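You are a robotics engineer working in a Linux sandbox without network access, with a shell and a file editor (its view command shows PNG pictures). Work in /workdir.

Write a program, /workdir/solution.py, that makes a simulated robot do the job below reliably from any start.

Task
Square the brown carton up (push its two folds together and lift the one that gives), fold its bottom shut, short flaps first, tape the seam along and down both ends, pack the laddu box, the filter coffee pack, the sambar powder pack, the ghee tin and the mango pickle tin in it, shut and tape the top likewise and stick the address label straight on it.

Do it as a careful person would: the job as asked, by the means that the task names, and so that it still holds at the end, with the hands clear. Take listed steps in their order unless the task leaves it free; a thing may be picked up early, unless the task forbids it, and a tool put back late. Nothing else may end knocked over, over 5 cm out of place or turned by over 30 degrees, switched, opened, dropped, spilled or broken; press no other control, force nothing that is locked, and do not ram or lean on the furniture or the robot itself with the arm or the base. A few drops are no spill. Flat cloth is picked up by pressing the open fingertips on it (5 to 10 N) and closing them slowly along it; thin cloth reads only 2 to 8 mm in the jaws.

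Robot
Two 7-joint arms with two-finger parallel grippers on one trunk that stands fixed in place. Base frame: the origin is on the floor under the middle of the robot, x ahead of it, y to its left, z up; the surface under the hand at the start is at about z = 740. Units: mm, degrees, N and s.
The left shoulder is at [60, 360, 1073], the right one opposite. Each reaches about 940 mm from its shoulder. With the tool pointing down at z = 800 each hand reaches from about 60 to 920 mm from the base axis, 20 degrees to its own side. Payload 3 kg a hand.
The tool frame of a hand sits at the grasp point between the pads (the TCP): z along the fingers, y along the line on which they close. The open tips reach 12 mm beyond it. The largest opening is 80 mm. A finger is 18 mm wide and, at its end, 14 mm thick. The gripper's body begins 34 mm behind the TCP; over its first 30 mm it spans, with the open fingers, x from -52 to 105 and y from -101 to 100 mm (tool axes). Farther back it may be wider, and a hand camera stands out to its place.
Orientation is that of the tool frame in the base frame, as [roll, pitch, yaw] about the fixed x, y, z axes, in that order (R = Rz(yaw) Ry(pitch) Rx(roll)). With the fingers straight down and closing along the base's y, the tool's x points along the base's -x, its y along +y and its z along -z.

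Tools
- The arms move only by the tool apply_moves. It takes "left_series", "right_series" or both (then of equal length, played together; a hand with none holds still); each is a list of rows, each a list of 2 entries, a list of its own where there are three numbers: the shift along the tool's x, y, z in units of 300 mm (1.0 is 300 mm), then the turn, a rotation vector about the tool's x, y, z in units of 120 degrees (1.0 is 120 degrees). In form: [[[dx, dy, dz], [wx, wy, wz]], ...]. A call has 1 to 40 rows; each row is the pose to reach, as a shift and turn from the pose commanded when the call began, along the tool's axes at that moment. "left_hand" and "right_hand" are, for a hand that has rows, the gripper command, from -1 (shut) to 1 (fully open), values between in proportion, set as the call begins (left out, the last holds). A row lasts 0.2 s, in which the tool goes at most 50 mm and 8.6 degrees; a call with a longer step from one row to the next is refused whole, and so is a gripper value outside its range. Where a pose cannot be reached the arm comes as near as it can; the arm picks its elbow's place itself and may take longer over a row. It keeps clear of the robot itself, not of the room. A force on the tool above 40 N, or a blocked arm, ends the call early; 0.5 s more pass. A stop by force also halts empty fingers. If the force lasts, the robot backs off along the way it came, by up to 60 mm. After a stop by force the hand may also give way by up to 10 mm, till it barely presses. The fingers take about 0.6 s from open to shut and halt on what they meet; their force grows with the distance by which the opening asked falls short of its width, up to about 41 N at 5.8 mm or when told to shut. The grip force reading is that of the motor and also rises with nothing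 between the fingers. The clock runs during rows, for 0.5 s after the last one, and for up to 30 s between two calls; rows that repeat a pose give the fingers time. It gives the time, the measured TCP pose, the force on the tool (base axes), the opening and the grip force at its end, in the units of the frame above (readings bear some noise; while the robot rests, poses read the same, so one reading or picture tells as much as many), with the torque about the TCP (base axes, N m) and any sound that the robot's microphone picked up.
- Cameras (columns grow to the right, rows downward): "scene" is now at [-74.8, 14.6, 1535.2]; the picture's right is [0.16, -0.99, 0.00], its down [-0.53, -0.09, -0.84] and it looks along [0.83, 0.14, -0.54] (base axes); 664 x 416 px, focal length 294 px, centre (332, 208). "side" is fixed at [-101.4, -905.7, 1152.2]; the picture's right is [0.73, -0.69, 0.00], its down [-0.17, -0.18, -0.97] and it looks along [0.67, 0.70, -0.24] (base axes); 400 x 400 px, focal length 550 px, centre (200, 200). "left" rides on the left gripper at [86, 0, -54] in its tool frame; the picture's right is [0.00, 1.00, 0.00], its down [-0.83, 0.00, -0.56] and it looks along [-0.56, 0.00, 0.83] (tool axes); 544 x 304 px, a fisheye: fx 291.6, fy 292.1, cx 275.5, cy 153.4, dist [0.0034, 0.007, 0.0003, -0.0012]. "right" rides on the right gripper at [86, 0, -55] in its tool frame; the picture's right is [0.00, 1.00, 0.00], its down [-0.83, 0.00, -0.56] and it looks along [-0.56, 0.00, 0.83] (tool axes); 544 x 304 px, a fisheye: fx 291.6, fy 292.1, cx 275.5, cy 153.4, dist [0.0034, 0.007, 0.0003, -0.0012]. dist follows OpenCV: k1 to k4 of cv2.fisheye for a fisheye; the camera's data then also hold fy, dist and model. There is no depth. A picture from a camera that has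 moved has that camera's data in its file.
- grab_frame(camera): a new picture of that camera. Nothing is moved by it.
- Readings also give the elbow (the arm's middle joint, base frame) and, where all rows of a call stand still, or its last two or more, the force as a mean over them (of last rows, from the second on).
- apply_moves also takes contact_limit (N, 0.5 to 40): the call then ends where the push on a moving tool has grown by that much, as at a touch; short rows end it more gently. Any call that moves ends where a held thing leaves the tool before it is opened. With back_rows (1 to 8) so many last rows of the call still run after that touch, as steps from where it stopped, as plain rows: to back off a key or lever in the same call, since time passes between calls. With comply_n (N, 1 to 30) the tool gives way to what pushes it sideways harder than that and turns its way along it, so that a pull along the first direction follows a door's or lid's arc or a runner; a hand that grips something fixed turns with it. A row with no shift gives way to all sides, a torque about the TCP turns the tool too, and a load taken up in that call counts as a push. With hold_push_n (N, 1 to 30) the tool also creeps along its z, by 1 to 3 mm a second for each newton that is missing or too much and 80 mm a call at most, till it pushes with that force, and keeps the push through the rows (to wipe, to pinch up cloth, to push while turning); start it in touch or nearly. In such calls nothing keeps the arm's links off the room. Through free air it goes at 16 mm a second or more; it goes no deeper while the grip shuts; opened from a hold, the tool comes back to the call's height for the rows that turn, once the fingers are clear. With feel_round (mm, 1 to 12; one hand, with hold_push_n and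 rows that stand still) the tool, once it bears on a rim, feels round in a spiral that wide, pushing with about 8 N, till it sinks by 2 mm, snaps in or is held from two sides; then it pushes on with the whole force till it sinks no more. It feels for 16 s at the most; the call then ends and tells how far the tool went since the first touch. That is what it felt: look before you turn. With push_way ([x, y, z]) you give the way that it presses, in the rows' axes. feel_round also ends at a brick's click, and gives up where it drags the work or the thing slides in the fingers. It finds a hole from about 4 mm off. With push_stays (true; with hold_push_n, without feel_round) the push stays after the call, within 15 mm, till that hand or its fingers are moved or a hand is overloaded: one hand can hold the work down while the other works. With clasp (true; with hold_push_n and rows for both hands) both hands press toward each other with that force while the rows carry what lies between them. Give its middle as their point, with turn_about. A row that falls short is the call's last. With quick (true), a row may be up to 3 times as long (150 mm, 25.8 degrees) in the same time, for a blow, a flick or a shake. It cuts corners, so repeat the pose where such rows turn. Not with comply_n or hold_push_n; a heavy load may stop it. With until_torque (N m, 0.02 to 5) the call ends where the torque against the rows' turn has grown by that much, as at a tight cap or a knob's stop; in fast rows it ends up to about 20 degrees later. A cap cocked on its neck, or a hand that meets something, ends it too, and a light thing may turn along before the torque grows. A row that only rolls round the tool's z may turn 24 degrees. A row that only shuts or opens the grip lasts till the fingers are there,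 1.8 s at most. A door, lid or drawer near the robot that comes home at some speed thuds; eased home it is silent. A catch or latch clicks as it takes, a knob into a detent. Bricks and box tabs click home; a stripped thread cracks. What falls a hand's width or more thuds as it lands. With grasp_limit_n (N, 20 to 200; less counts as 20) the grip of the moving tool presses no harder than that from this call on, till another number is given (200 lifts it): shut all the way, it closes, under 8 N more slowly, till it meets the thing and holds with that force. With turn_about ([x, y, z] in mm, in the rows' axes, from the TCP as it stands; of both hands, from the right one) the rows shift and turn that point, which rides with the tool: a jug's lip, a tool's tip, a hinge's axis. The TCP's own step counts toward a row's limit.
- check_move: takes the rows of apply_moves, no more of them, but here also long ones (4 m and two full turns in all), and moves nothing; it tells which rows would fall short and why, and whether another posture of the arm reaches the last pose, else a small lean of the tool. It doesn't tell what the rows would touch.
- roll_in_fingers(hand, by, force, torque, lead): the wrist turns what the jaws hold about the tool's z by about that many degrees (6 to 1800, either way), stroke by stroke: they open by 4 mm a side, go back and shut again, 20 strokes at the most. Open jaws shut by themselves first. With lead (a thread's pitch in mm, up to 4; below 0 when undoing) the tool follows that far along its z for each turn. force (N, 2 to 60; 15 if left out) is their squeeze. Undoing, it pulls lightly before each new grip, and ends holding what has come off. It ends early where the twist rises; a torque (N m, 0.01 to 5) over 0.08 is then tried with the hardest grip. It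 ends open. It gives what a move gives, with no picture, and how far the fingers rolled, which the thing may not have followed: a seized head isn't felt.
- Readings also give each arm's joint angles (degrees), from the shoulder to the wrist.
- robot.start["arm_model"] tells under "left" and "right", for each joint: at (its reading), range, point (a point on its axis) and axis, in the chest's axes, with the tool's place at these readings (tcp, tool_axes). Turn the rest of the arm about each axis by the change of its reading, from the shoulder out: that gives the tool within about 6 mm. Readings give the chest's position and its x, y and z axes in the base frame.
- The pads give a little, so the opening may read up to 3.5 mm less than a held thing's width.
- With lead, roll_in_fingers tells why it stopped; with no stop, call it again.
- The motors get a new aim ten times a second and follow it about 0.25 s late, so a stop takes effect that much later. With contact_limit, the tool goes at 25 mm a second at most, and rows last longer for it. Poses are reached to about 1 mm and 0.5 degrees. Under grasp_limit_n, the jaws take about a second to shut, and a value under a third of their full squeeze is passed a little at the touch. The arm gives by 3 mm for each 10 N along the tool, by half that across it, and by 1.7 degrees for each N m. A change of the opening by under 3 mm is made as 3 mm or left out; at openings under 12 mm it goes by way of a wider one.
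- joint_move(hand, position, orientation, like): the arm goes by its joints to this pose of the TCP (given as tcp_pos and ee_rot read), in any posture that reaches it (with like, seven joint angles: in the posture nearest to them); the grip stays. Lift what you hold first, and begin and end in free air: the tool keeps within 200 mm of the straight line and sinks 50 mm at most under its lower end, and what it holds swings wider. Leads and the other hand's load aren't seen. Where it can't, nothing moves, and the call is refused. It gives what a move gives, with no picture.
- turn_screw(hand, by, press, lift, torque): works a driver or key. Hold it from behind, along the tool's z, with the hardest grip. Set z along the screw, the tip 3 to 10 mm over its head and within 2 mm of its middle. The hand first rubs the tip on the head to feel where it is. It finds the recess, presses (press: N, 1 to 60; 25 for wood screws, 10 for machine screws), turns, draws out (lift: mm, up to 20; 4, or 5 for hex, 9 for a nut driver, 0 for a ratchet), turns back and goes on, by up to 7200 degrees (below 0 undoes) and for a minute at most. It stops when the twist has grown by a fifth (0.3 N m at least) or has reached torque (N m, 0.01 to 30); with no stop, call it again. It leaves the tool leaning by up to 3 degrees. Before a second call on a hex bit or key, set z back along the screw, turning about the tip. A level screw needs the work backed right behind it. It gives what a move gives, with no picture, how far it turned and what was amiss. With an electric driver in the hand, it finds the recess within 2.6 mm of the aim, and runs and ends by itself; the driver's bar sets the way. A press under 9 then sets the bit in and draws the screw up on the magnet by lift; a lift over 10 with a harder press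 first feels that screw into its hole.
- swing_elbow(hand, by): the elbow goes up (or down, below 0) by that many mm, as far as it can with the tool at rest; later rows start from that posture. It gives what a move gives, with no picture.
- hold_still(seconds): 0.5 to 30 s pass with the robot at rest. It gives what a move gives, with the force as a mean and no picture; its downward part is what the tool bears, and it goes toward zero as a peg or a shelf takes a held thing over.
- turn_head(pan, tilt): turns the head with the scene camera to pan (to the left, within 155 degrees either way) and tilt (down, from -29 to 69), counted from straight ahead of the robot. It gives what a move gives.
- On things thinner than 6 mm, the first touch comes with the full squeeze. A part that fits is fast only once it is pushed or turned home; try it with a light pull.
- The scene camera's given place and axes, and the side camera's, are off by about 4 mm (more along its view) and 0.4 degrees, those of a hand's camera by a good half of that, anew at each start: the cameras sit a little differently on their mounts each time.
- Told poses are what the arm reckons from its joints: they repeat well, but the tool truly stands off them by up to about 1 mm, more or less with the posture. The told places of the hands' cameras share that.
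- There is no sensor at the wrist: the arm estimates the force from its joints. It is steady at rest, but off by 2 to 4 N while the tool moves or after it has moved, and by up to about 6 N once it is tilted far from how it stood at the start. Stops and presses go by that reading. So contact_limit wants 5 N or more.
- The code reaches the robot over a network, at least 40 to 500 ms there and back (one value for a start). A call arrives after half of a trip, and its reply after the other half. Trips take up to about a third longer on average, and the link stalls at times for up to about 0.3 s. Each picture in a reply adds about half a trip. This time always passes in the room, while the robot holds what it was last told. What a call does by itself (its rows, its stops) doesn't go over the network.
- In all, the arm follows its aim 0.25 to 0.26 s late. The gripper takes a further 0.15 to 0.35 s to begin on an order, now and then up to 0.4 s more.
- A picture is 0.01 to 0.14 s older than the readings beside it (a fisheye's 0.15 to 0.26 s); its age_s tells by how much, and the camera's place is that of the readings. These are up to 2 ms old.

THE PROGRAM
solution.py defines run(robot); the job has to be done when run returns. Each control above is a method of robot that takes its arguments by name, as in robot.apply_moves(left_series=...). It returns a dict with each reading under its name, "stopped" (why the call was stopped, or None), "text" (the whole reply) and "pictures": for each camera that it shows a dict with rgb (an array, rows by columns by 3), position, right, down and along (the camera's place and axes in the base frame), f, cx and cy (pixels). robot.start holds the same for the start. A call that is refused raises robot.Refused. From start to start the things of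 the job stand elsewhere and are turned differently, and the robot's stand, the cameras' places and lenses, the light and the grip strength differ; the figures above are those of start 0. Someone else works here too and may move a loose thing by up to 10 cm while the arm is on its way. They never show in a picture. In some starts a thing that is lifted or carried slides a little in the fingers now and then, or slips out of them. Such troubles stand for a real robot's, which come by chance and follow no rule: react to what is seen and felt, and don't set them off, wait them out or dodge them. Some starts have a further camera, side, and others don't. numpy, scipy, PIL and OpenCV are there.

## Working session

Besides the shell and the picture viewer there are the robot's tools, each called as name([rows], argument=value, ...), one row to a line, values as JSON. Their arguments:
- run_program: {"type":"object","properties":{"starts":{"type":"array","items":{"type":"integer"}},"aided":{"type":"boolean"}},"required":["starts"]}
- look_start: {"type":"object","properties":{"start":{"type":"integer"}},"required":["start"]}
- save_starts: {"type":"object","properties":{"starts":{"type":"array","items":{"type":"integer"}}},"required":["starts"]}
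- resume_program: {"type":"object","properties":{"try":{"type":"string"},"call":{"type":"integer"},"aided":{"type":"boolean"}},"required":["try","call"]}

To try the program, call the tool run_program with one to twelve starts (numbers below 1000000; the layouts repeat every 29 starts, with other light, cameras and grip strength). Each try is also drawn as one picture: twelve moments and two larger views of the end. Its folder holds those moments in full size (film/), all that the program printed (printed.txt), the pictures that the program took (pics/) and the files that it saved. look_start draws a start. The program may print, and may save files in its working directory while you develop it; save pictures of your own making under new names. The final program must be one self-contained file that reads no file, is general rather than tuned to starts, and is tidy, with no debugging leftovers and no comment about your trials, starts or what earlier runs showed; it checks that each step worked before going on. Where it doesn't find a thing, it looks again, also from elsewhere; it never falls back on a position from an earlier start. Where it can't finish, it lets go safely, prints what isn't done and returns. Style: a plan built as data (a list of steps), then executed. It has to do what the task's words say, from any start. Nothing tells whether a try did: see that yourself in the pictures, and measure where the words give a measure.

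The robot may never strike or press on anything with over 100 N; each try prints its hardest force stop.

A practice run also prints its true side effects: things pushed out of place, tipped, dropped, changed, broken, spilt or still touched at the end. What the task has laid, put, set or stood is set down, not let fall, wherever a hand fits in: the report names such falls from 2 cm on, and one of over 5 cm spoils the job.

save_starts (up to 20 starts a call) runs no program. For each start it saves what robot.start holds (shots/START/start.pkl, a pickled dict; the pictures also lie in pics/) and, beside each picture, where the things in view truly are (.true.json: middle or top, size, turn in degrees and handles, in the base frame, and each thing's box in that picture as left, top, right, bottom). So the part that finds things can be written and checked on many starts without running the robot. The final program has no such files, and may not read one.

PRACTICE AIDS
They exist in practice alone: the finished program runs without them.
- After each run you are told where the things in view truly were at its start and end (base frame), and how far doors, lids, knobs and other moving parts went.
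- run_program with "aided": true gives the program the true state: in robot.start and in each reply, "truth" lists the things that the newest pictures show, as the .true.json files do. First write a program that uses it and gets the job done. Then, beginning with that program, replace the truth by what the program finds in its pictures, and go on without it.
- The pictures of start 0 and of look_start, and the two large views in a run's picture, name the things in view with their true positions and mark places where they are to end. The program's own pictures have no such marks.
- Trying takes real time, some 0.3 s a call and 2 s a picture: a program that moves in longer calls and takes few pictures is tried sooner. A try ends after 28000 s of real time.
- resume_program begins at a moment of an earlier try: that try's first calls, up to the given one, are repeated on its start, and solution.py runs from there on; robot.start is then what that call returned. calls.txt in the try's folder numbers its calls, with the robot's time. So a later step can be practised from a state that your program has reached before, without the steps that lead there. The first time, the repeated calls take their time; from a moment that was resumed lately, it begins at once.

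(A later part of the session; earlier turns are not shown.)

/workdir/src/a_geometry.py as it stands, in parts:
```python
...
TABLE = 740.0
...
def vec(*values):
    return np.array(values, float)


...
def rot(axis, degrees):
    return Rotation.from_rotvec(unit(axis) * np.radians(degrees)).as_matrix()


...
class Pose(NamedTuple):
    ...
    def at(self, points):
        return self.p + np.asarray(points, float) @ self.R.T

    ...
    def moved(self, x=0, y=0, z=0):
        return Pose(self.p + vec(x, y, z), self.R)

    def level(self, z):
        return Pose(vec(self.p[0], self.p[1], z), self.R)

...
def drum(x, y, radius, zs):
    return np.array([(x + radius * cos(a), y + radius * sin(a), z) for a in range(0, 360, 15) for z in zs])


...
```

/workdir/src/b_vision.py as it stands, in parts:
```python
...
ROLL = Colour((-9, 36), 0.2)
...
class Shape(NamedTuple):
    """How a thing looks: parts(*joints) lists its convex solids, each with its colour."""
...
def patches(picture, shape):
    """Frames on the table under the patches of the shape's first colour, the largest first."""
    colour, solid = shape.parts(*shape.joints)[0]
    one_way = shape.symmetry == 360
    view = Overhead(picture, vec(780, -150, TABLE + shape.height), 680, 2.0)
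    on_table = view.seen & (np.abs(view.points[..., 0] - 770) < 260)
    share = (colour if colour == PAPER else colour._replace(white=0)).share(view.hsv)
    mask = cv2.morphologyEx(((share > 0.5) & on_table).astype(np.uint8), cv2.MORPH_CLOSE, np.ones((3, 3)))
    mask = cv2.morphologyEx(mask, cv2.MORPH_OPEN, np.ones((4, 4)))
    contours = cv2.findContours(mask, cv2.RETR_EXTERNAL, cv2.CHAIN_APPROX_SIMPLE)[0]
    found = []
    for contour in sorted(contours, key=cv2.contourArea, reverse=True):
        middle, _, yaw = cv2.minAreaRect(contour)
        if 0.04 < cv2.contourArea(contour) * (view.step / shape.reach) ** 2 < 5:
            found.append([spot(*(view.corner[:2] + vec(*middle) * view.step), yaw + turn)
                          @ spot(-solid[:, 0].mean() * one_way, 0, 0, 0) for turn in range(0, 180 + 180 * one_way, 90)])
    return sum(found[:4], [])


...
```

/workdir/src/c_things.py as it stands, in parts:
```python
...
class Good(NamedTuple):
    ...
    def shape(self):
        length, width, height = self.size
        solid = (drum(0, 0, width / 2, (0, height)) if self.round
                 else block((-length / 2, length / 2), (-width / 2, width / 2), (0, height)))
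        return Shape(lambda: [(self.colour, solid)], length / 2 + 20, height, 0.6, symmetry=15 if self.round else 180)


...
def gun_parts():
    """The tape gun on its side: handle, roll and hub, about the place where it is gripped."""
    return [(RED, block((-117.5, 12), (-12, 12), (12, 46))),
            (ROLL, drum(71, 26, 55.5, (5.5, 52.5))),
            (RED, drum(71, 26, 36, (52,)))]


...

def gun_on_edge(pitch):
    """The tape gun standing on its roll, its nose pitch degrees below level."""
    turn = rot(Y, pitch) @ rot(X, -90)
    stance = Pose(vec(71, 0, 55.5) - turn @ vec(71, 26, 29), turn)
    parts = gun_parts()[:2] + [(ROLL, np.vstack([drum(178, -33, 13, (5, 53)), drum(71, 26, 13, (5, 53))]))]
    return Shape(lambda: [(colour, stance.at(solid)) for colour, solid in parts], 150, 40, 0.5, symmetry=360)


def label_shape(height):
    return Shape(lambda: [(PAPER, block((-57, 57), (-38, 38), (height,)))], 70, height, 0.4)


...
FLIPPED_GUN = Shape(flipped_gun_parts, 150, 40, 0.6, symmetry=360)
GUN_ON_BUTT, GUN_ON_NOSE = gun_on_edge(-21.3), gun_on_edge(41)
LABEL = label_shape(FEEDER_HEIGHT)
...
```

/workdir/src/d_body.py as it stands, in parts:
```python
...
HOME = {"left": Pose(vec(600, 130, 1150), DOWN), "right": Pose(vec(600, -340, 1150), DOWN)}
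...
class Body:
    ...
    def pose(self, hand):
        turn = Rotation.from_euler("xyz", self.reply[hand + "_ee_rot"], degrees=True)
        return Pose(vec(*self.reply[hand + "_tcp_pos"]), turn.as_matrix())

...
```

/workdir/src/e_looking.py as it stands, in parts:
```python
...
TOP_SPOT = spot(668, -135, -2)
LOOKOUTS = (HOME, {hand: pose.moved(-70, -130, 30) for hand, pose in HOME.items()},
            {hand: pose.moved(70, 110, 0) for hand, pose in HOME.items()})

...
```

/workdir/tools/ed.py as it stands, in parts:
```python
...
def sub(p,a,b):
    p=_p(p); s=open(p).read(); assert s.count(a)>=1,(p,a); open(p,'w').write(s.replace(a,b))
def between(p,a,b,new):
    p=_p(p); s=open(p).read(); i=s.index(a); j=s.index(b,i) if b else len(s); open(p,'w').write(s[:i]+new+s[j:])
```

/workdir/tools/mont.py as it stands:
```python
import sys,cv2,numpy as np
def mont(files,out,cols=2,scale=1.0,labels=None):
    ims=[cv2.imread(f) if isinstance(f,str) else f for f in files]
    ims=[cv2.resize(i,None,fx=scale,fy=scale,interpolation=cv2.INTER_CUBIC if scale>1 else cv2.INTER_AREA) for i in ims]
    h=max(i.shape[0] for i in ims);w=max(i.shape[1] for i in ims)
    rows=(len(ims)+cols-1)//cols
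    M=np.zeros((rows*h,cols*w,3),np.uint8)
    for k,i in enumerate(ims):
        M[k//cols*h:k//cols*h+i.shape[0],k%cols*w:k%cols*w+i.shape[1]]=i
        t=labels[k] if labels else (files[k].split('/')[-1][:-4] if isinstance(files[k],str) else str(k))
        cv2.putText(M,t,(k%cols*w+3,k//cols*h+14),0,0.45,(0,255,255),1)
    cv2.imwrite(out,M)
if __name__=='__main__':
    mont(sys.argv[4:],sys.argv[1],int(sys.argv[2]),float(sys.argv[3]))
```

```bash
cd /workdir; cat dev/gun_drops2.py; cat dr2.sh; cat dev/shim.py dev/runner.py; ./dr2.sh 123
```

```text
def run(robot):
    global bare_stretches
    job,cfg,first=begin(robot); body=job.body; names=[s.name for s in PLAN]
    for step in PLAN[names.index(first) if first else 0:6]:
        mark(job,step.name)
        if not carry_out(job,step): log('FAIL',step.name); return
    step=PLAN[5]; shape,height,_=step.arguments; bare_stretches=lambda *a: []
    rng=np.random.default_rng(int(abs(robot.start['left_tcp_pos'][1])*10)+cfg.get('seed',0))
    home=job.places['tape gun']
    for k in range(cfg.get('n',6)):
        mark(job,'drop')
        try:
            rim=job.places['carton'].moved(z=height); body.move(left=ASIDE)
            take_gun(job); back=rng.random()<.4
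            if back:
                P=job.places['carton']@rolling(-200,height+45,85); way=[Pose(P.p,rot(Z,-35)@P.R)]+upending(job)[::-1][:4]; body.move(right=upending(job)+way[:1])
                f=rng.uniform(.4,4)
            else:
                way=upending(job)[1:]+[rim@rolling(-165,-TAIL,85)]; body.move(right=upending(job)[:2]); f=rng.uniform(.5,4.9)
            i=int(f); P=way[i].towards(way[i+1],f-i); body.move(right=way[1:i+1]+[P])
            log('=== DROP',back,round(f,2))
            body.move(right=P.towards(way[min(i+1+(f-i>.5),len(way)-1)],.7),jaws=30,mm=15,deg=5,hold=1)
            body.grip('right',0,hold=4,grasp_limit_n=200)
        except Trouble as e: log('!!',e)
        log('   emulated',body.width('right'),{k:v for k,v in TR.get('red tape gun',{}).items() if k in('centre','yaw','tilt')})
        try: let_go(job)
        except Trouble as e: log('!! let go',e)
        ok=carry_out(job,step._replace(tries=3)); body.move(right=HOME['right'].moved(0,-130,0)); snap(('right',))
        g=job.places['tape gun']; log('   RESULT',ok,ii([*home.local(g.p)[:2],g.yaw-home.yaw]))
        if not ok: snap(); return
        sight_carton(job,shape)
#!/bin/bash
cd /workdir; for d in runs/$1*; do echo $d; sed -n '/^=== drop/,$p' $d/log.txt | grep -E "^(=== DROP|!!|FAIL|   (emul|RESULT|see (FL|GUN)))" | sed "s/ err.*//; s/'centre': //; s/'//g; s/\.0//g" | cut -c1-120 | tr '\n' '|' | sed 's/=== DROP/\n/g; s/   */ /g'; echo; done

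# ---- development shim
import pickle,json,time,os,traceback,sys
np.set_printoptions(precision=1,suppress=True,linewidth=200)
LOG=open('log.txt','w'); TR={}; CNT=[0]
def log(*a): print(*a,file=LOG,flush=True)
def ii(a): return '['+','.join(str(int(round(x))) for x in a)+']'
def angs():
    c=TR.get('brown carton')
    s=f"C{ii(c['centre'])}{c['yaw']+90:.0f}"+(f"t{c['tilt']}" if c['tilt'] not in(0,90) else '')+' ' if c else ''
    return s+' '.join(''.join(w[0] for w in n.split()[2:])+f"={t['now']:.0f}" for n,t in sorted(FRESH.items()) if 'now' in t and abs(t['now'])>2 and abs(t['now']-90)>1.5 and 'back wall' not in n and 'right wall' not in n)
FRESH={}; LAST={}; CFG=json.load(open("/workdir/dev/cfg.json"))
def moves():
    s=''
    for n,t in FRESH.items():
        if 'carton' in n: continue
        p=np.array(t['centre']); o=LAST.get(n)
        if o is None or np.linalg.norm(p-o[0])>3 or t['tilt']!=o[1]:
            if o is not None: s+=f" {n.split()[0][:3]}{ii(p)}{t['yaw']:.0f}"+(f"t{t['tilt']}" if t['tilt'] else '')
            LAST[n]=(p,t['tilt'])
    return s
class Proxy:
    def __init__(s,r): s._r=r; s.start=r.start; s.Refused=r.Refused
    def __getattr__(s,name):
        def call(**kw):
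            try: r=getattr(s._r,name)(**kw)
            except s.Refused as e: log('REFUSED',name,e); raise
            CNT[0]+=1
            if 'truth' in r and name=='grab_frame' : FRESH.clear(); FRESH.update({t['name']:t for t in r['truth']}); TR.update(FRESH)
            elif 'truth' in r: FRESH.clear(); FRESH.update({t['name']:t for t in r['truth']}); TR.update(FRESH)
            if name=='joint_move': h=kw['hand']; log(f"#{CNT[0]} J{h[0]}",ii(r[h+'_joint angles']),r['stopped'] or '')
            if name=='grab_frame' and 'truth' in r: json.dump(r['truth'],open(f'truth_{CNT[0]:03d}.json','w'))
            if name=='grab_frame':
                p=r['pictures'][kw['camera']]; nm=f"p{CNT[0]:03d}_{kw['camera']}"; cv2.imwrite(nm+'.png',p['rgb'][:,:,::-1])
                d={k:np.asarray(v).tolist() for k,v in p.items() if k!='rgb'}; b=JOB[0].body; d['grey']=np.asarray(b.grey.get(kw['camera'],[])).tolist(); d['w']=b.reply.get(kw['camera']+'_grip_width',80); json.dump(d,open(nm+'.json','w'))
            return r
        return call
_play=Body.play
def play(s,rows,options):
    t=time.time(); n=CNT[0]
    try: return _play(s,rows,options)
    finally:
        if CNT[0]>n:
            r=s.reply; line=f"#{CNT[0]}"
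            for h in HANDS:
                F=s.force(h)
                if h not in rows[0]:
                    if np.linalg.norm(F)>8: line+=f" ({h[0]}F{ii(F)})"
                    continue
                P=s.pose(h); e,ea=P.gap(rows[-1][h])
                line+=f" {h[0].upper()}{ii(P.p)}"+(f" e{ii(P.p-rows[-1][h].p)}/{ea:.0f}" if e>3 or ea>1.5 else '')+(f" F{ii(F)}" if np.linalg.norm(F)>4 else '')+(f" w{s.width(h):.1f}"+(f" g{r[h+'_gripper_force']:.0f}" if options.get(h+'_hand')==-1 else '') if h+'_hand' in options or h in JOB[0].holding else '')+(f" q{ii(r[h+'_joint angles'])}" if ea>4 or e>12 or CFG.get("q") else '')
            extra=[l for l in r['text'].split('\n') if not l.startswith(('clock','left_','right_','chest','head ','head:','pictures','truth','left joints','right joints','stops so','stopped in'))]
            log(line,'|',angs()+moves(),(r['stopped'] or '')[:90],*[e[:160].replace('rip, ','r') for e in extra])
Body.play=play
_fit=fit
def fit(pictures,shape,guess,*a,**k):
    s=_fit(pictures,shape,guess,*a,**k); FITS.append(s); return s
FITS=[]; JOB=[None]
def note(*a): log('  ',*a)
def print(*a,**k):
    import builtins
    builtins.print(*a,**k)
    if 'file' not in k: builtins.print('!!',*a,file=LOG,flush=True)
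def snap(cams=('scene','side')):
    for c in cams:
        try: JOB[0].body.robot.grab_frame(camera=c)
        except Exception as e: pass
def dump(o):
    if isinstance(o,Shape): return ('Shape',([k for k,v in globals().items() if v is o]+[None])[0])
    if isinstance(o,Pose): return ('Pose',o.p,o.R)
    if isinstance(o,Held): return ('Held',)+tuple(dump(x) for x in o)
    if isinstance(o,dict): return {k:dump(v) for k,v in o.items()}
    return o
def undump(o):
    if isinstance(o,tuple) and o and isinstance(o[0],str) and o[0]=='Shape': return globals().get(o[1])
    if isinstance(o,tuple) and o and isinstance(o[0],str) and o[0] in('Pose','Held'): return globals()[o[0]](*[undump(x) for x in o[1:]])
    if isinstance(o,dict): return {k:undump(v) for k,v in o.items()}
    return o
def mark(job,name):
    log(f'=== {name} @{CNT[0]} t={job.body.reply["clock"]:.0f} real={time.time()-T0:.0f}')
    st=dict(n=CNT[0],TR=TR,job=dump({k:v for k,v in vars(job).items() if k!='body'}),body=dump({k:v for k,v in vars(job.body).items() if k not in('robot','reply')}))
    pickle.dump(st,open(f'state_{CNT[0]:03d}.pkl','wb')); open('marks.txt','a').write(f'{CNT[0]} {name}\n')
T0=time.time()
def begin(robot):
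    job=Job(Proxy(robot)); JOB[0]=job; cfg=json.load(open('/workdir/dev/cfg.json')); first=None
    if robot.start['clock']>0:
        st=pickle.load(open(cfg['state'],'rb')); CNT[0]=st['n']; TR.update(st['TR']); vars(job).update(undump(st['job'])); vars(job.body).update(undump(st['body'])); first=cfg['first']; job.shapes.setdefault('carton',UPRIGHT_SPREAD if 'pack' in first else FLAT)
    return job,cfg,first
_recognise=recognise
def carton_truth(shape):
    c=FRESH.get('brown carton')
    if c is None: return None
    F=spot(*c['centre'][:2],wrap(c['yaw']+90,180))
    if shape is FLAT: return F@spot(0,-75,0,0)
    if shape is TUBE: return F
    return F@spot(77 if shape in(UPTURNED_OPEN,UPTURNED_SHUT) else -77,0,0,0)
def recognise(pictures,shape,guess=None):
    FITS.clear(); f=_recognise(pictures,shape,guess)
    name=[k for k,v in globals().items() if v is shape] or [g.name for g in GOODS if g.colour==shape.parts()[0][0]] or ['address label']; name=name[0]
    if guess is None: return f
    if f is None: note('see',name,'NONE',[(ii(x.frame.p[:2]),round(float(x.match),2),round(x.seen,2)) for x in FITS[-2:]]); return f
    t=FRESH.get({'LABEL':'address label'}.get(name,name)); F=spot(*t['centre'][:2],t['yaw']+90*('label' in t['name'])) if t else (carton_truth(shape) if name.isupper() and name not in('TAPE_GUN','LABEL') else None)
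    d=np.linalg.norm(f.frame.p-guess.p)
    note('see',name,ii(f.frame.p[:2]),f'{f.frame.yaw:.1f}',ii(f.joints) if f.joints else '',f'm{f.match:.2f} s{f.seen:.2f}',f"err{F.local(f.frame.p)[:2]} {wrap(f.frame.yaw-F.yaw,180):.1f}" if F else '',f'MOVED {d:.0f}' if d>25 else '')
    return f
def run(robot):
    job,cfg,first=begin(robot); names=[s.name for s in PLAN]
    global let_go
    _let_go=let_go
    def let_go(job): snap(); _let_go(job)
    for step in PLAN[names.index(first) if first else 0:]:
        mark(job,step.name)
        if step.name==cfg.get('stop'): snap(); return
        try:
            if not carry_out(job,step._replace(tries=min(step.tries,cfg.get('tries',9)))): log('FAIL',step.name); snap(); return
        except Exception as e:
            log('FAIL',traceback.format_exc(limit=-4)); snap(); return
        if step.name==names[0]: note({k[:5]:ii([*v.p[:2],v.yaw]) for k,v in job.places.items()})
    mark(job,'end'); snap()
runs/123_start116

 True 3.49| emulated 0 {[775, -540, 769], yaw: 91, tilt: 0}| RESULT True [1,-3,0]|
 False 2.14| emulated 0 {[775, -576, 789], yaw: 149, tilt: 90}| see GUN_ON_BUTT [813,-599] 149.1 m0.84 s0.76| see GUN_ON_NOSE [745,-571] 152.4 m0.88 s0.99|!! Trouble in tape the bottom: the tape guns butt is not in the jaws| see GUN_ON_NOSE [744,-572] 151.4 m0.86 s0.99|!! Trouble in tape the bottom: the tape guns butt is not in the jaws| see GUN_ON_NOSE [743,-573] 152.6 m0.88 s0.98|!! Trouble in tape the bottom: the tape guns butt is not in the jaws| RESULT False [-12,-31,141]|
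runs/123_start119
!! the arm stopped: stopped in row 11 (right hand): the held thing left the tool; the commanded pose is now the measured| emulated 0 {[714, -605, 769], yaw: 79, tilt: 1}| RESULT True [-5,-1,0]|
 False 0.6| emulated 0 {[733, -550, 769], yaw: 51, tilt: 0}| RESULT True [-8,-1,0]|
 True 1.85| emulated 0 {[739, -664, 789], yaw: 101, tilt: 90}| see GUN_ON_BUTT [745,-703] 101.3 m0.84 s0.76| see GUN_ON_BUTT [686,-675] 101.6 m0.84 s0.74|!! Trouble in tape the bottom: the arm stopped: stopped in row 14 (right hand): the held thing left the tool; the comman| see GUN_ON_NOSE NONE [([614,-983], 0, np.float64(0)), ([885,-803], 0.34, np.float64(1))]|!! Trouble in tape the bottom: the tape gun is not to be seen at its place| see GUN_ON_NOSE NONE [([883,-811], 0.31, np.float64(1)), ([885,-808], 0.33, np.float64(1))]|!! Trouble in tape the bottom: the tape gun is not to be seen at its place| RESULT False [87,-184,-116]|
runs/123_start121

 False 1.43| emulated 0 {[759, -495, 769], yaw: 105, tilt: 0}| RESULT True [-3,-1,0]|
 False 2.47| emulated 0 {[790, -555, 789], yaw: 119, tilt: 90}| see GUN_ON_BUTT [807,-593] 118.9 m0.84 s0.75| see GUN_ON_BUTT [716,-573] 119.4 m0.83 s0.74| RESULT True [-6,-2,0]|
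 True 3.73| emulated 0 {[734, -479, 769], yaw: 73, tilt: 0}| RESULT True [-10,-5,-1]|
 True 3.87| emulated 0 {[745, -501, 769], yaw: 55, tilt: 0}| RESULT True [-15,-7,-1]|
 False 2.48| emulated 0 {[833, -497, 769], yaw: 90, tilt: 0}| RESULT True [-19,-9,-1]|
 True 3.78| emulated 0 {[734, -489, 769], yaw: 63, tilt: 0}| RESULT True [-24,-11,-1]|
runs/123_start122

 False 0.59| emulated 0 {[744, -604, 769], yaw: 44, tilt: 0}| RESULT True [-2,-3,0]|
 False 12| emulated 0 {[756, -601, 769], yaw: 72, tilt: 0}|!! Trouble in tape the bottom: the arm stopped: stopped in row 12 (right hand): the held thing left the tool; the comman| see GUN_ON_BUTT [645,-334] -72.1 m0.86 s0.83|!! Trouble in tape the bottom: the arm stopped: stopped in row 26 (right hand): the force on the tool passed its limit a| see GUN_ON_BUTT [643,-327] -72.1 m0.86 s0.79| see GUN_ON_BUTT [613,-344] -54.8 m0.88 s0.80| see GUN_ON_BUTT [585,-387] -28.4 m0.86 s0.83| RESULT True [-4,-5,0]|!! the arm stopped: stopped in row 35 (right hand): the held thing left the tool; the commanded pose is now the measured| emulated 0 {[834, -467, 770], yaw: 100, tilt: 2}| RESULT True [-5,-8,1]|
 True 1.41| emulated 0 {[690, -754, 782], yaw: 83, tilt: 90}| see GUN_ON_BUTT [686,-801] 83 m0.82 s0.97| see GUN_ON_BUTT [644,-774] 90.1 m0.78 s0.70|!! Trouble in tape the bottom: the arm stopped: stopped in row 21 (right hand): the held thing left the tool; the comman|!! Trouble in tape the bottom: cannot find the tape gun|!! Trouble in tape the bottom: cannot find the tape gun| RESULT False [-97,-189,79]|
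runs/123_start129

 False 4.82| emulated 0 {[664, -421, 789], yaw: 83, tilt: 90}| see GUN_ON_BUTT [658,-475] 83.1 m0.86 s0.88|!! Trouble in tape the bottom: the right hand fell short of its pose| RESULT True [0,-2,0]|
 False 23| emulated 0 {[788, -777, 769], yaw: 96, tilt: 0}| RESULT True [-5,-2,0]|
 False 2.95| emulated 0 {[617, -880, 767], yaw: 128, tilt: 174}|!! Trouble in tape the bottom: cannot find the tape gun|!! Trouble in tape the bottom: cannot find the tape gun| see GUN_ON_NOSE NONE [([613,130], 0.19, np.float64(1)), ([696,232], 0.31, np.float64(1))]|!! Trouble in tape the bottom: the tape gun is not to be seen at its place| RESULT False [140,987,-10]|
runs/123_start130

 True 2.12| emulated 0 {[813, -620, 769], yaw: 93, tilt: 0}|!! Trouble in tape the bottom: the arm stopped: stopped in row 5 (right hand): the held thing left the tool; the command| RESULT True [-9,-2,0]|
 True 2.21| emulated 0 {[814, -606, 769], yaw: 98, tilt: 0}| RESULT True [-17,-2,0]|
 True 12| emulated 0 {[726, -633, 789], yaw: 95, tilt: 90}| see GUN_ON_BUTT [726,-671] 95.1 m0.83 s0.76|!! Trouble in tape the bottom: the hand does not get to the tape guns butt| see GUN_ON_BUTT [725,-671] 95 m0.83 s0.76|!! Trouble in tape the bottom: the hand does not get to the tape guns butt| see GUN_ON_BUTT [725,-669] 94.8 m0.83 s0.76|!! Trouble in tape the bottom: the hand does not get to the tape guns butt| RESULT False [-27,-194,111]|
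```

```bash
cd /workdir; awk '/=== DROP/{n++} n==3' runs/123_start130/log.txt | cut -c1-230 | head -40; echo; awk '/=== DROP/{n++} n==2' runs/123_start116/log.txt | cut -c1-230 | head -50
```

```text
=== DROP True 1.02
#308 R[720,-567,938] w30.0 | C[585,-186,866]-5  red[726,-633,789]95t90 
#309 R[720,-567,938] w0.0 g30 | C[585,-186,866]-5  
   emulated 0.0 {'centre': [726.0, -633.0, 789.0], 'yaw': 95.0, 'tilt': 90}
#310 R[720,-567,938] w0.0 g30 | C[585,-186,866]-5  
#311 L[600,480,1150] w80.0 | C[585,-186,866]-5  
#312 L[600,480,1150] | C[585,-186,866]-5  
#313 R[720,-567,938] w14.1 | C[585,-186,866]-5  
#314 R[708,-541,966] | C[585,-186,866]-5  
#315 R[709,-541,1050] | C[585,-186,866]-5  
#316 Jr [3,-4,-1,112,0,72,2] 
#317 Jl [16,5,8,101,-1,74,24] 
#318 Jl [16,5,8,101,-1,74,24] 
#319 Jr [3,-4,-1,112,0,72,2] 
#320 L[601,130,1150] w80.0 R[600,-340,1150] w79.8 | C[585,-186,866]-5  
#323 L[619,-67,1106] R[620,-326,1106] | C[585,-186,866]-5  
   see UPTURNED_SHUT [658,-197] -5.8  m0.93 s1.00 err[-3.8 -4.3] -0.8 
#326 L[600,479,1150] | C[585,-186,866]-5  
#327 R[709,-618,972] | C[585,-186,866]-5  
   see GUN_ON_BUTT [726,-671] 95.1  m0.83 s0.76 err[ 259.6 -471.1] -79.9 
#329 R[735,-767,804] w61.7 | C[585,-186,866]-5  
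#330 R[735,-766,774] e[0,0,16]/1 q[-18,67,-20,61,14,49,52] | C[585,-186,866]-5  stopped in row 5 (right hand): the force on the tool changed by as much as was asked; the 
!! Trouble in 'tape the bottom': the hand does not get to the tape gun's butt
#331 L[600,480,1150] w80.0 | C[585,-186,866]-5  
#332 L[600,480,1150] | C[585,-186,866]-5  
#333 R[734,-766,774] w75.8 | C[585,-186,866]-5  
#334 R[734,-763,1049] e[0,3,-1]/1 | C[585,-186,866]-5  
#335 Jl [16,4,8,101,0,74,24] 
#336 Jr [6,-4,-4,111,0,72,2] 
#337 Jl [16,4,8,101,0,74,24] 
#338 Jr [6,-4,-4,111,0,72,2] 
#339 L[600,130,1150] w80.0 R[600,-340,1150] w79.8 | C[585,-186,866]-5  
#342 L[619,-68,1106] R[619,-326,1106] | C[585,-186,866]-5  
   see UPTURNED_SHUT [658,-196] -5.8  m0.93 s1.00 err[-3.5 -4.1] -0.8 
#345 L[600,480,1151] | C[585,-186,866]-5  
#346 R[708,-618,972] | C[585,-186,866]-5  
   see GUN_ON_BUTT [725,-671] 95.0  m0.83 s0.76 err[ 259.  -470.6] -80.0 
#348 R[734,-766,803] w61.7 | C[585,-186,866]-5  
#349 R[734,-766,774] e[0,0,15]/1 q[-18,67,-20,62,13,48,52] | C[585,-186,866]-5  stopped in row 5 (right hand): the force on the tool changed by as much as was asked; the 
!! Trouble in 'tape the bottom': the hand does not get to the tape gun's butt

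=== DROP False 2.14
#217 R[720,-512,928] w30.0 | C[587,-191,866]-4  red[775,-576,789]149t90 
#218 R[720,-512,928] w0.0 g31 | C[587,-191,866]-4  
   emulated 0.0 {'centre': [775.0, -576.0, 789.0], 'yaw': 149.0, 'tilt': 90}
#219 R[720,-512,928] w0.0 g31 | C[587,-191,866]-4  
#220 L[600,480,1150] w79.8 | C[587,-191,866]-4  
#221 L[600,480,1150] | C[587,-191,866]-4  
#222 R[720,-512,928] w14.0 | C[587,-191,866]-4  
#223 R[720,-512,1050] | C[587,-191,866]-4  
#224 Jr [7,-4,-4,112,0,72,3] 
#225 Jl [12,4,11,101,-1,74,24] 
#226 Jl [12,4,11,101,-1,74,24] 
#227 Jr [7,-4,-4,112,0,72,2] 
#228 L[600,130,1150] w79.8 R[600,-340,1150] w79.7 | C[587,-191,866]-4  
#231 L[624,-71,1107] R[625,-329,1106] | C[587,-191,866]-4  
   see UPTURNED_SHUT [663,-202] -3.7  m0.93 s1.00 err[ 0.  -5.7] 0.3 
#234 L[600,480,1150] | C[587,-191,866]-4  
#235 R[756,-583,972] | C[587,-191,866]-4  
   see GUN_ON_BUTT [813,-599] 149.1  m0.84 s0.76 err[ 331.1 -391.5] -26.9 
#237 R[630,-380,1050] | C[587,-191,866]-4  
#238 R[752,-563,903] w20.2 | C[587,-191,866]-4  
#239 R[752,-563,860] | C[587,-191,866]-4  
#240 R[632,-528,853] e[0,0,-6]/0 | C[587,-191,866]-4  red[697,-545,817]153t90 
#241 R[631,-528,970] | C[587,-191,866]-4  
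#242 Jr [-10,-4,11,111,1,73,2] 
#243 Jl [10,5,13,101,-1,74,24] 
#244 L[600,130,1150] w79.8 R[600,-340,1150] w80.0 | C[587,-191,866]-4  
#247 L[625,-72,1106] R[625,-331,1106] | C[587,-191,866]-4  
   see UPTURNED_SHUT [663,-200] -4.3  m0.93 s1.00 err[-1.  -3.4] -0.3 
#250 L[601,479,1150] | C[587,-191,866]-4  
#251 R[644,-537,1090] | C[587,-191,866]-4  
   see GUN_ON_NOSE [745,-571] 152.4  m0.88 s0.99 err[ 260.8 -368.1] -23.6 
#253 R[780,-589,972] w62.0 | C[587,-191,866]-4  
#254 R[779,-589,925] | C[587,-191,866]-4  
#255 R[779,-589,925] w0.0 g0 | C[587,-191,866]-4  
!! Trouble in 'tape the bottom': the tape gun's butt is not in the jaws
#256 L[600,479,1150] w79.8 | C[587,-191,866]-4  
#257 L[600,479,1150] | C[587,-191,866]-4  
#258 R[779,-589,925] w14.0 | C[587,-191,866]-4  
#259 R[779,-589,1050] | C[587,-191,866]-4  
#260 Jr [-4,-4,6,112,0,72,2] 
#261 Jl [19,5,4,101,0,74,23] 
#262 Jl [19,5,4,101,0,74,24] 
#263 Jr [-4,-4,6,111,0,73,2] 
#264 L[600,130,1150] w79.8 R[600,-340,1150] w80.0 | C[587,-191,866]-4  
#267 L[625,-70,1106] R[625,-328,1106] | C[587,-191,866]-4  
   see UPTURNED_SHUT [663,-200] -4.4  m0.94 s1.00 err[-0.7 -3.8] -0.4 
#270 L[600,480,1150] | C[587,-191,866]-4  
#271 R[645,-538,1091] | C[587,-191,866]-4  
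   see GUN_ON_NOSE [744,-572] 151.4  m0.86 s0.99 err[ 260.1 -369.1] -24.6 
```

```bash
cd /workdir; ls runs/123_start116 | grep -E "p2[3-7]"; ls runs/123_start130 | grep -E "p3[2-4]"; python3 tools/mont.py v/a.png 2 1.3 runs/123_start116/p236_right.png runs/123_start116/p252_right.png runs/123_start130/p328_right.png runs/123_start130/p321_right.png 2>&1 | tail -2
```

```text
p230_right.json
p230_right.png
p232_left.json
p232_left.png
p233_right.json
p233_right.png
p236_right.json
p236_right.png
p245_left.json
p245_left.png
p246_right.json
p246_right.png
p248_left.json
p248_left.png
p249_right.json
p249_right.png
p252_right.json
p252_right.png
p265_left.json
p265_left.png
p266_right.json
p266_right.png
p268_left.json
p268_left.png
p269_right.json
p269_right.png
p272_right.json
p272_right.png
p321_left.json
p321_left.png
p322_right.json
p322_right.png
p324_left.json
p324_left.png
p325_right.json
p325_right.png
p328_right.json
p328_right.png
p340_left.json
p340_left.png
p341_right.json
p341_right.png
p343_left.json
p343_left.png
p344_right.json
p344_right.png
p347_right.json
p347_right.png
cv2.error: OpenCV(4.12.0) /io/opencv/modules/imgproc/src/resize.cpp:4208: error: (-215:Assertion failed) !ssize.empty() in function 'resize'
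```

```bash
cd /workdir; cat tools/mont.py; python3 tools/mont.py v/a.png 2 1.3 runs/123_start116/p236_right.png runs/123_start116/p252_right.png runs/123_start130/p328_right.png runs/123_start130/p322_right.png 2>&1 | tail -2
```

```text
import sys,cv2,numpy as np
def mont(files,out,cols=2,scale=1.0,labels=None):
    ims=[cv2.imread(f) if isinstance(f,str) else f for f in files]
    ims=[cv2.resize(i,None,fx=scale,fy=scale,interpolation=cv2.INTER_CUBIC if scale>1 else cv2.INTER_AREA) for i in ims]
    h=max(i.shape[0] for i in ims);w=max(i.shape[1] for i in ims)
    rows=(len(ims)+cols-1)//cols
    M=np.zeros((rows*h,cols*w,3),np.uint8)
    for k,i in enumerate(ims):
        M[k//cols*h:k//cols*h+i.shape[0],k%cols*w:k%cols*w+i.shape[1]]=i
        t=labels[k] if labels else (files[k].split('/')[-1][:-4] if isinstance(files[k],str) else str(k))
        cv2.putText(M,t,(k%cols*w+3,k//cols*h+14),0,0.45,(0,255,255),1)
    cv2.imwrite(out,M)
if __name__=='__main__':
    mont(sys.argv[4:],sys.argv[1],int(sys.argv[2]),float(sys.argv[3]))
```

View /workdir/v/a.png

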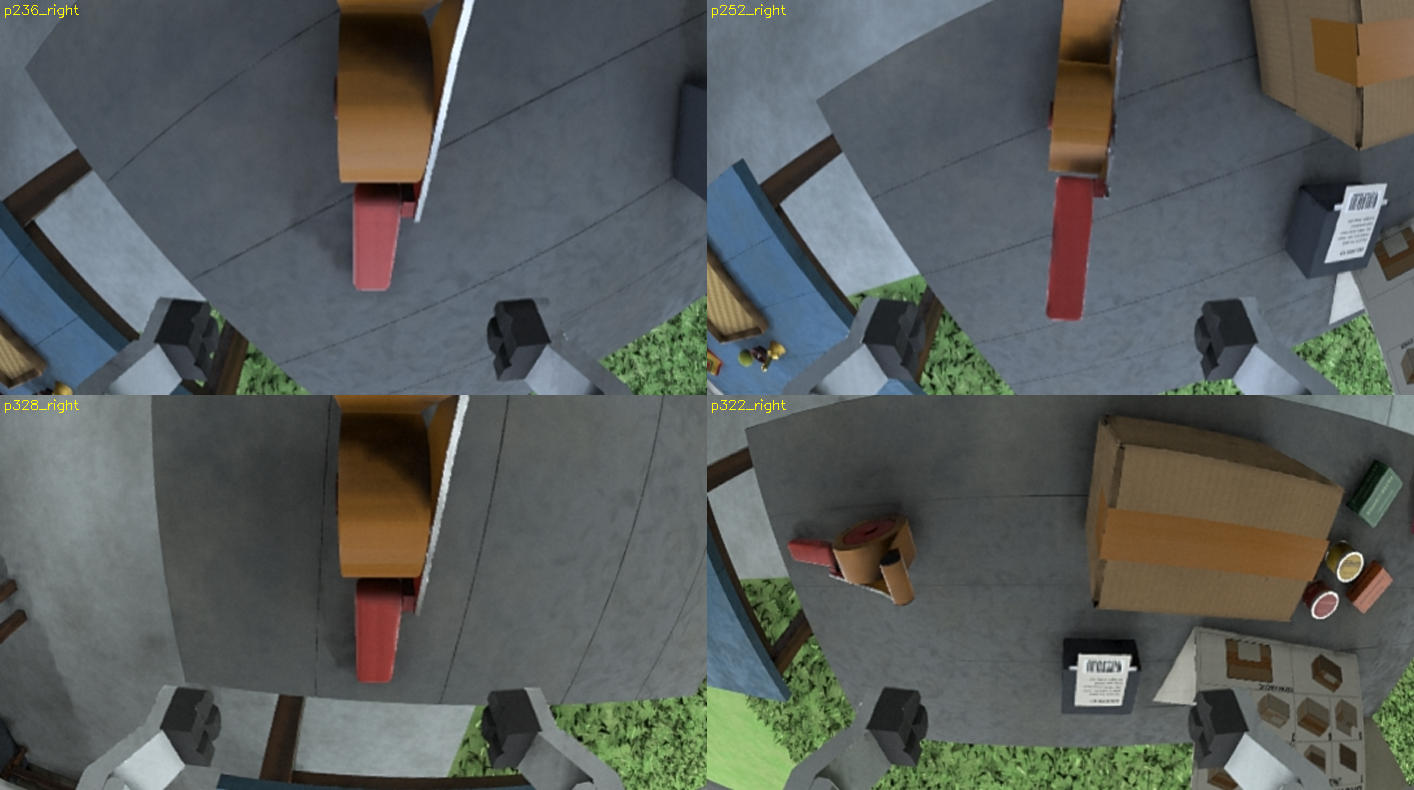

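```bash
cd /workdir; cat tools/ed.py; cat tools/off.py; cp -r src dev/src_123; cat > /tmp/e.py <<'EOF'
exec(open('tools/ed.py').read())
between('c_things','def gun_on_edge(pitch):','def label_shape','''def gun_on_edge_parts(pitch):
    """The tape gun standing on its roll, its nose pitch degrees below level."""
    turn = rot(Y, pitch) @ rot(X, -90)
    stance = Pose(vec(71, 0, 55.5) - turn @ vec(71, 26, 29), turn)
    parts = gun_parts()[:2] + [(ROLL, np.vstack([drum(178, -33, 13, (5, 53)), drum(71, 26, 13, (5, 53))]))]
    return [(colour, stance.at(solid)) for colour, solid in parts]


''')
sub('c_things','GUN_ON_BUTT, GUN_ON_NOSE = gun_on_edge(-21.3), gun_on_edge(41)','GUN_ON_BUTT, GUN_ON_NOSE = (Shape(gun_on_edge_parts, 150, 40, 0.65, (pitch,), 360) for pitch in (-21, 35))')
sub('b_vision','vec(780, -150, TABLE + shape.height), 680, 2.0)','vec(780, -260, TABLE + shape.height), 790, 2.0)')
sub('e_looking','''LOOKOUTS = (HOME, {hand: pose.moved(-70, -130, 30) for hand, pose in HOME.items()},
            {hand: pose.moved(70, 110, 0) for hand, pose in HOME.items()})''','''LOOKOUTS = [{hand: pose.moved(*shift) for hand, pose in HOME.items()}
            for shift in ((0, 0, 0), (-70, -130, 30), (-40, -340, 0), (70, 110, 0))]''')
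EOF
python3 /tmp/e.py; grep -n "LOOKOUTS" src/*.py; grep -n "gun_on_edge" -A6 src/c_things.py | head -30
```

```text
import glob
def _p(p): return '/workdir/'+p if '/' in p else glob.glob(f'/workdir/src/{p}*')[0]
def sub(p,a,b):
    p=_p(p); s=open(p).read(); assert s.count(a)>=1,(p,a); open(p,'w').write(s.replace(a,b))
def between(p,a,b,new):
    p=_p(p); s=open(p).read(); i=s.index(a); j=s.index(b,i) if b else len(s); open(p,'w').write(s[:i]+new+s[j:])
import sys,glob,json,pickle,time,os
sys.path.insert(0,'/workdir/tools')
from mont import mont
for f in sorted(glob.glob('/workdir/src/[a-y]_*.py')): exec(compile(open(f).read(),f,'exec'))
np.set_printoptions(precision=1,suppress=True,linewidth=200)
def ii(a): return '['+','.join(str(int(round(x))) for x in a)+']'
def raw(f):
    c=json.load(open(f+'.json')); c['rgb']=cv2.imread(f+'.png')[:,:,::-1]; return c
CAM=Pose(vec(86,0,-54.5),np.column_stack([Y,vec(-.826,0,-.5635),vec(-.5635,0,.826)]))
def load(f,w=80,grey=None):
    c=raw(f); hid=[]
    if c.get('model')=='fisheye':
        T=Pose(np.array(c['position']),np.array([c['right'],c['down'],c['along']]).T)@CAM.inverse()
        hid=[T.at(np.vstack([block((-13,13),(s*(w/2-3),s*(w/2+18)),(-9,15)),block((-15,15),(s*(w/2+3),s*(w/2+32)),(-34,))])) for s in (1,-1)]
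    return Picture(c,hid,grey)
def truth(n):
    T={}
    for f in glob.glob(f'/workdir/shots/{n}/pics/*.true.json'):
        d=json.load(open(f))
        for t in (d if isinstance(d,list) else d['things']): T[t['name']]=t
    return T
def draw(pic,shape,s,step=1.0,margin=30):
    v=Overhead(pic,s.frame.at(vec(0,0,shape.height)),shape.reach+margin,step)
    im=cv2.cvtColor(v.hsv,cv2.COLOR_HSV2BGR); im=np.clip(im*80,0,255).astype(np.uint8); im[~v.seen]//=3
    parts=shape.parts(*(s.joints or shape.joints))
    for col in {c for c,_ in parts}:
        m=v.outline([s.frame.at(p) for c,p in parts if c==col]); cv2.drawContours(im,cv2.findContours(m,cv2.RETR_LIST,1)[0],-1,(255,255,0),1)
    return im
def run_dir(n=None):
    if n is None: return sorted(glob.glob('/workdir/runs/*'))[-1]
    a,_,b=str(n).partition(':'); return sorted(glob.glob(f'/workdir/runs/{int(a):03d}_start'+(b or '*')))[-1]
def rpic(R,n):
    f=glob.glob(f'{R}/p{n:03d}_*.json')[0][:-5]; c=json.load(open(f+'.json'))
    return load(f,c['w'],np.array(c['grey'],np.float32) if c['grey'] else None)
def rtruth(R,n): return {t['name']:t for t in json.load(open(f'{R}/truth_{n:03d}.json'))}
src/e_looking.py:8:LOOKOUTS = [{hand: pose.moved(*shift) for hand, pose in HOME.items()}
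src/e_looking.py:42:    for lookout in LOOKOUTS:
src/e_looking.py:44:        pictures = job.pictures(HANDS + ("scene",) * (lookout is LOOKOUTS[-1]), sought)
77:def gun_on_edge_parts(pitch):
78-    """The tape gun standing on its roll, its nose pitch degrees below level."""
79-    turn = rot(Y, pitch) @ rot(X, -90)
80-    stance = Pose(vec(71, 0, 55.5) - turn @ vec(71, 26, 29), turn)
81-    parts = gun_parts()[:2] + [(ROLL, np.vstack([drum(178, -33, 13, (5, 53)), drum(71, 26, 13, (5, 53))]))]
82-    return [(colour, stance.at(solid)) for colour, solid in parts]
83-
--
99:GUN_ON_BUTT, GUN_ON_NOSE = (Shape(gun_on_edge_parts, 150, 40, 0.65, (pitch,), 360) for pitch in (-21, 35))
100-LABEL = label_shape(FEEDER_HEIGHT)
101-STUCK_LABEL = label_shape(UPRIGHT_RIM + 2)
```

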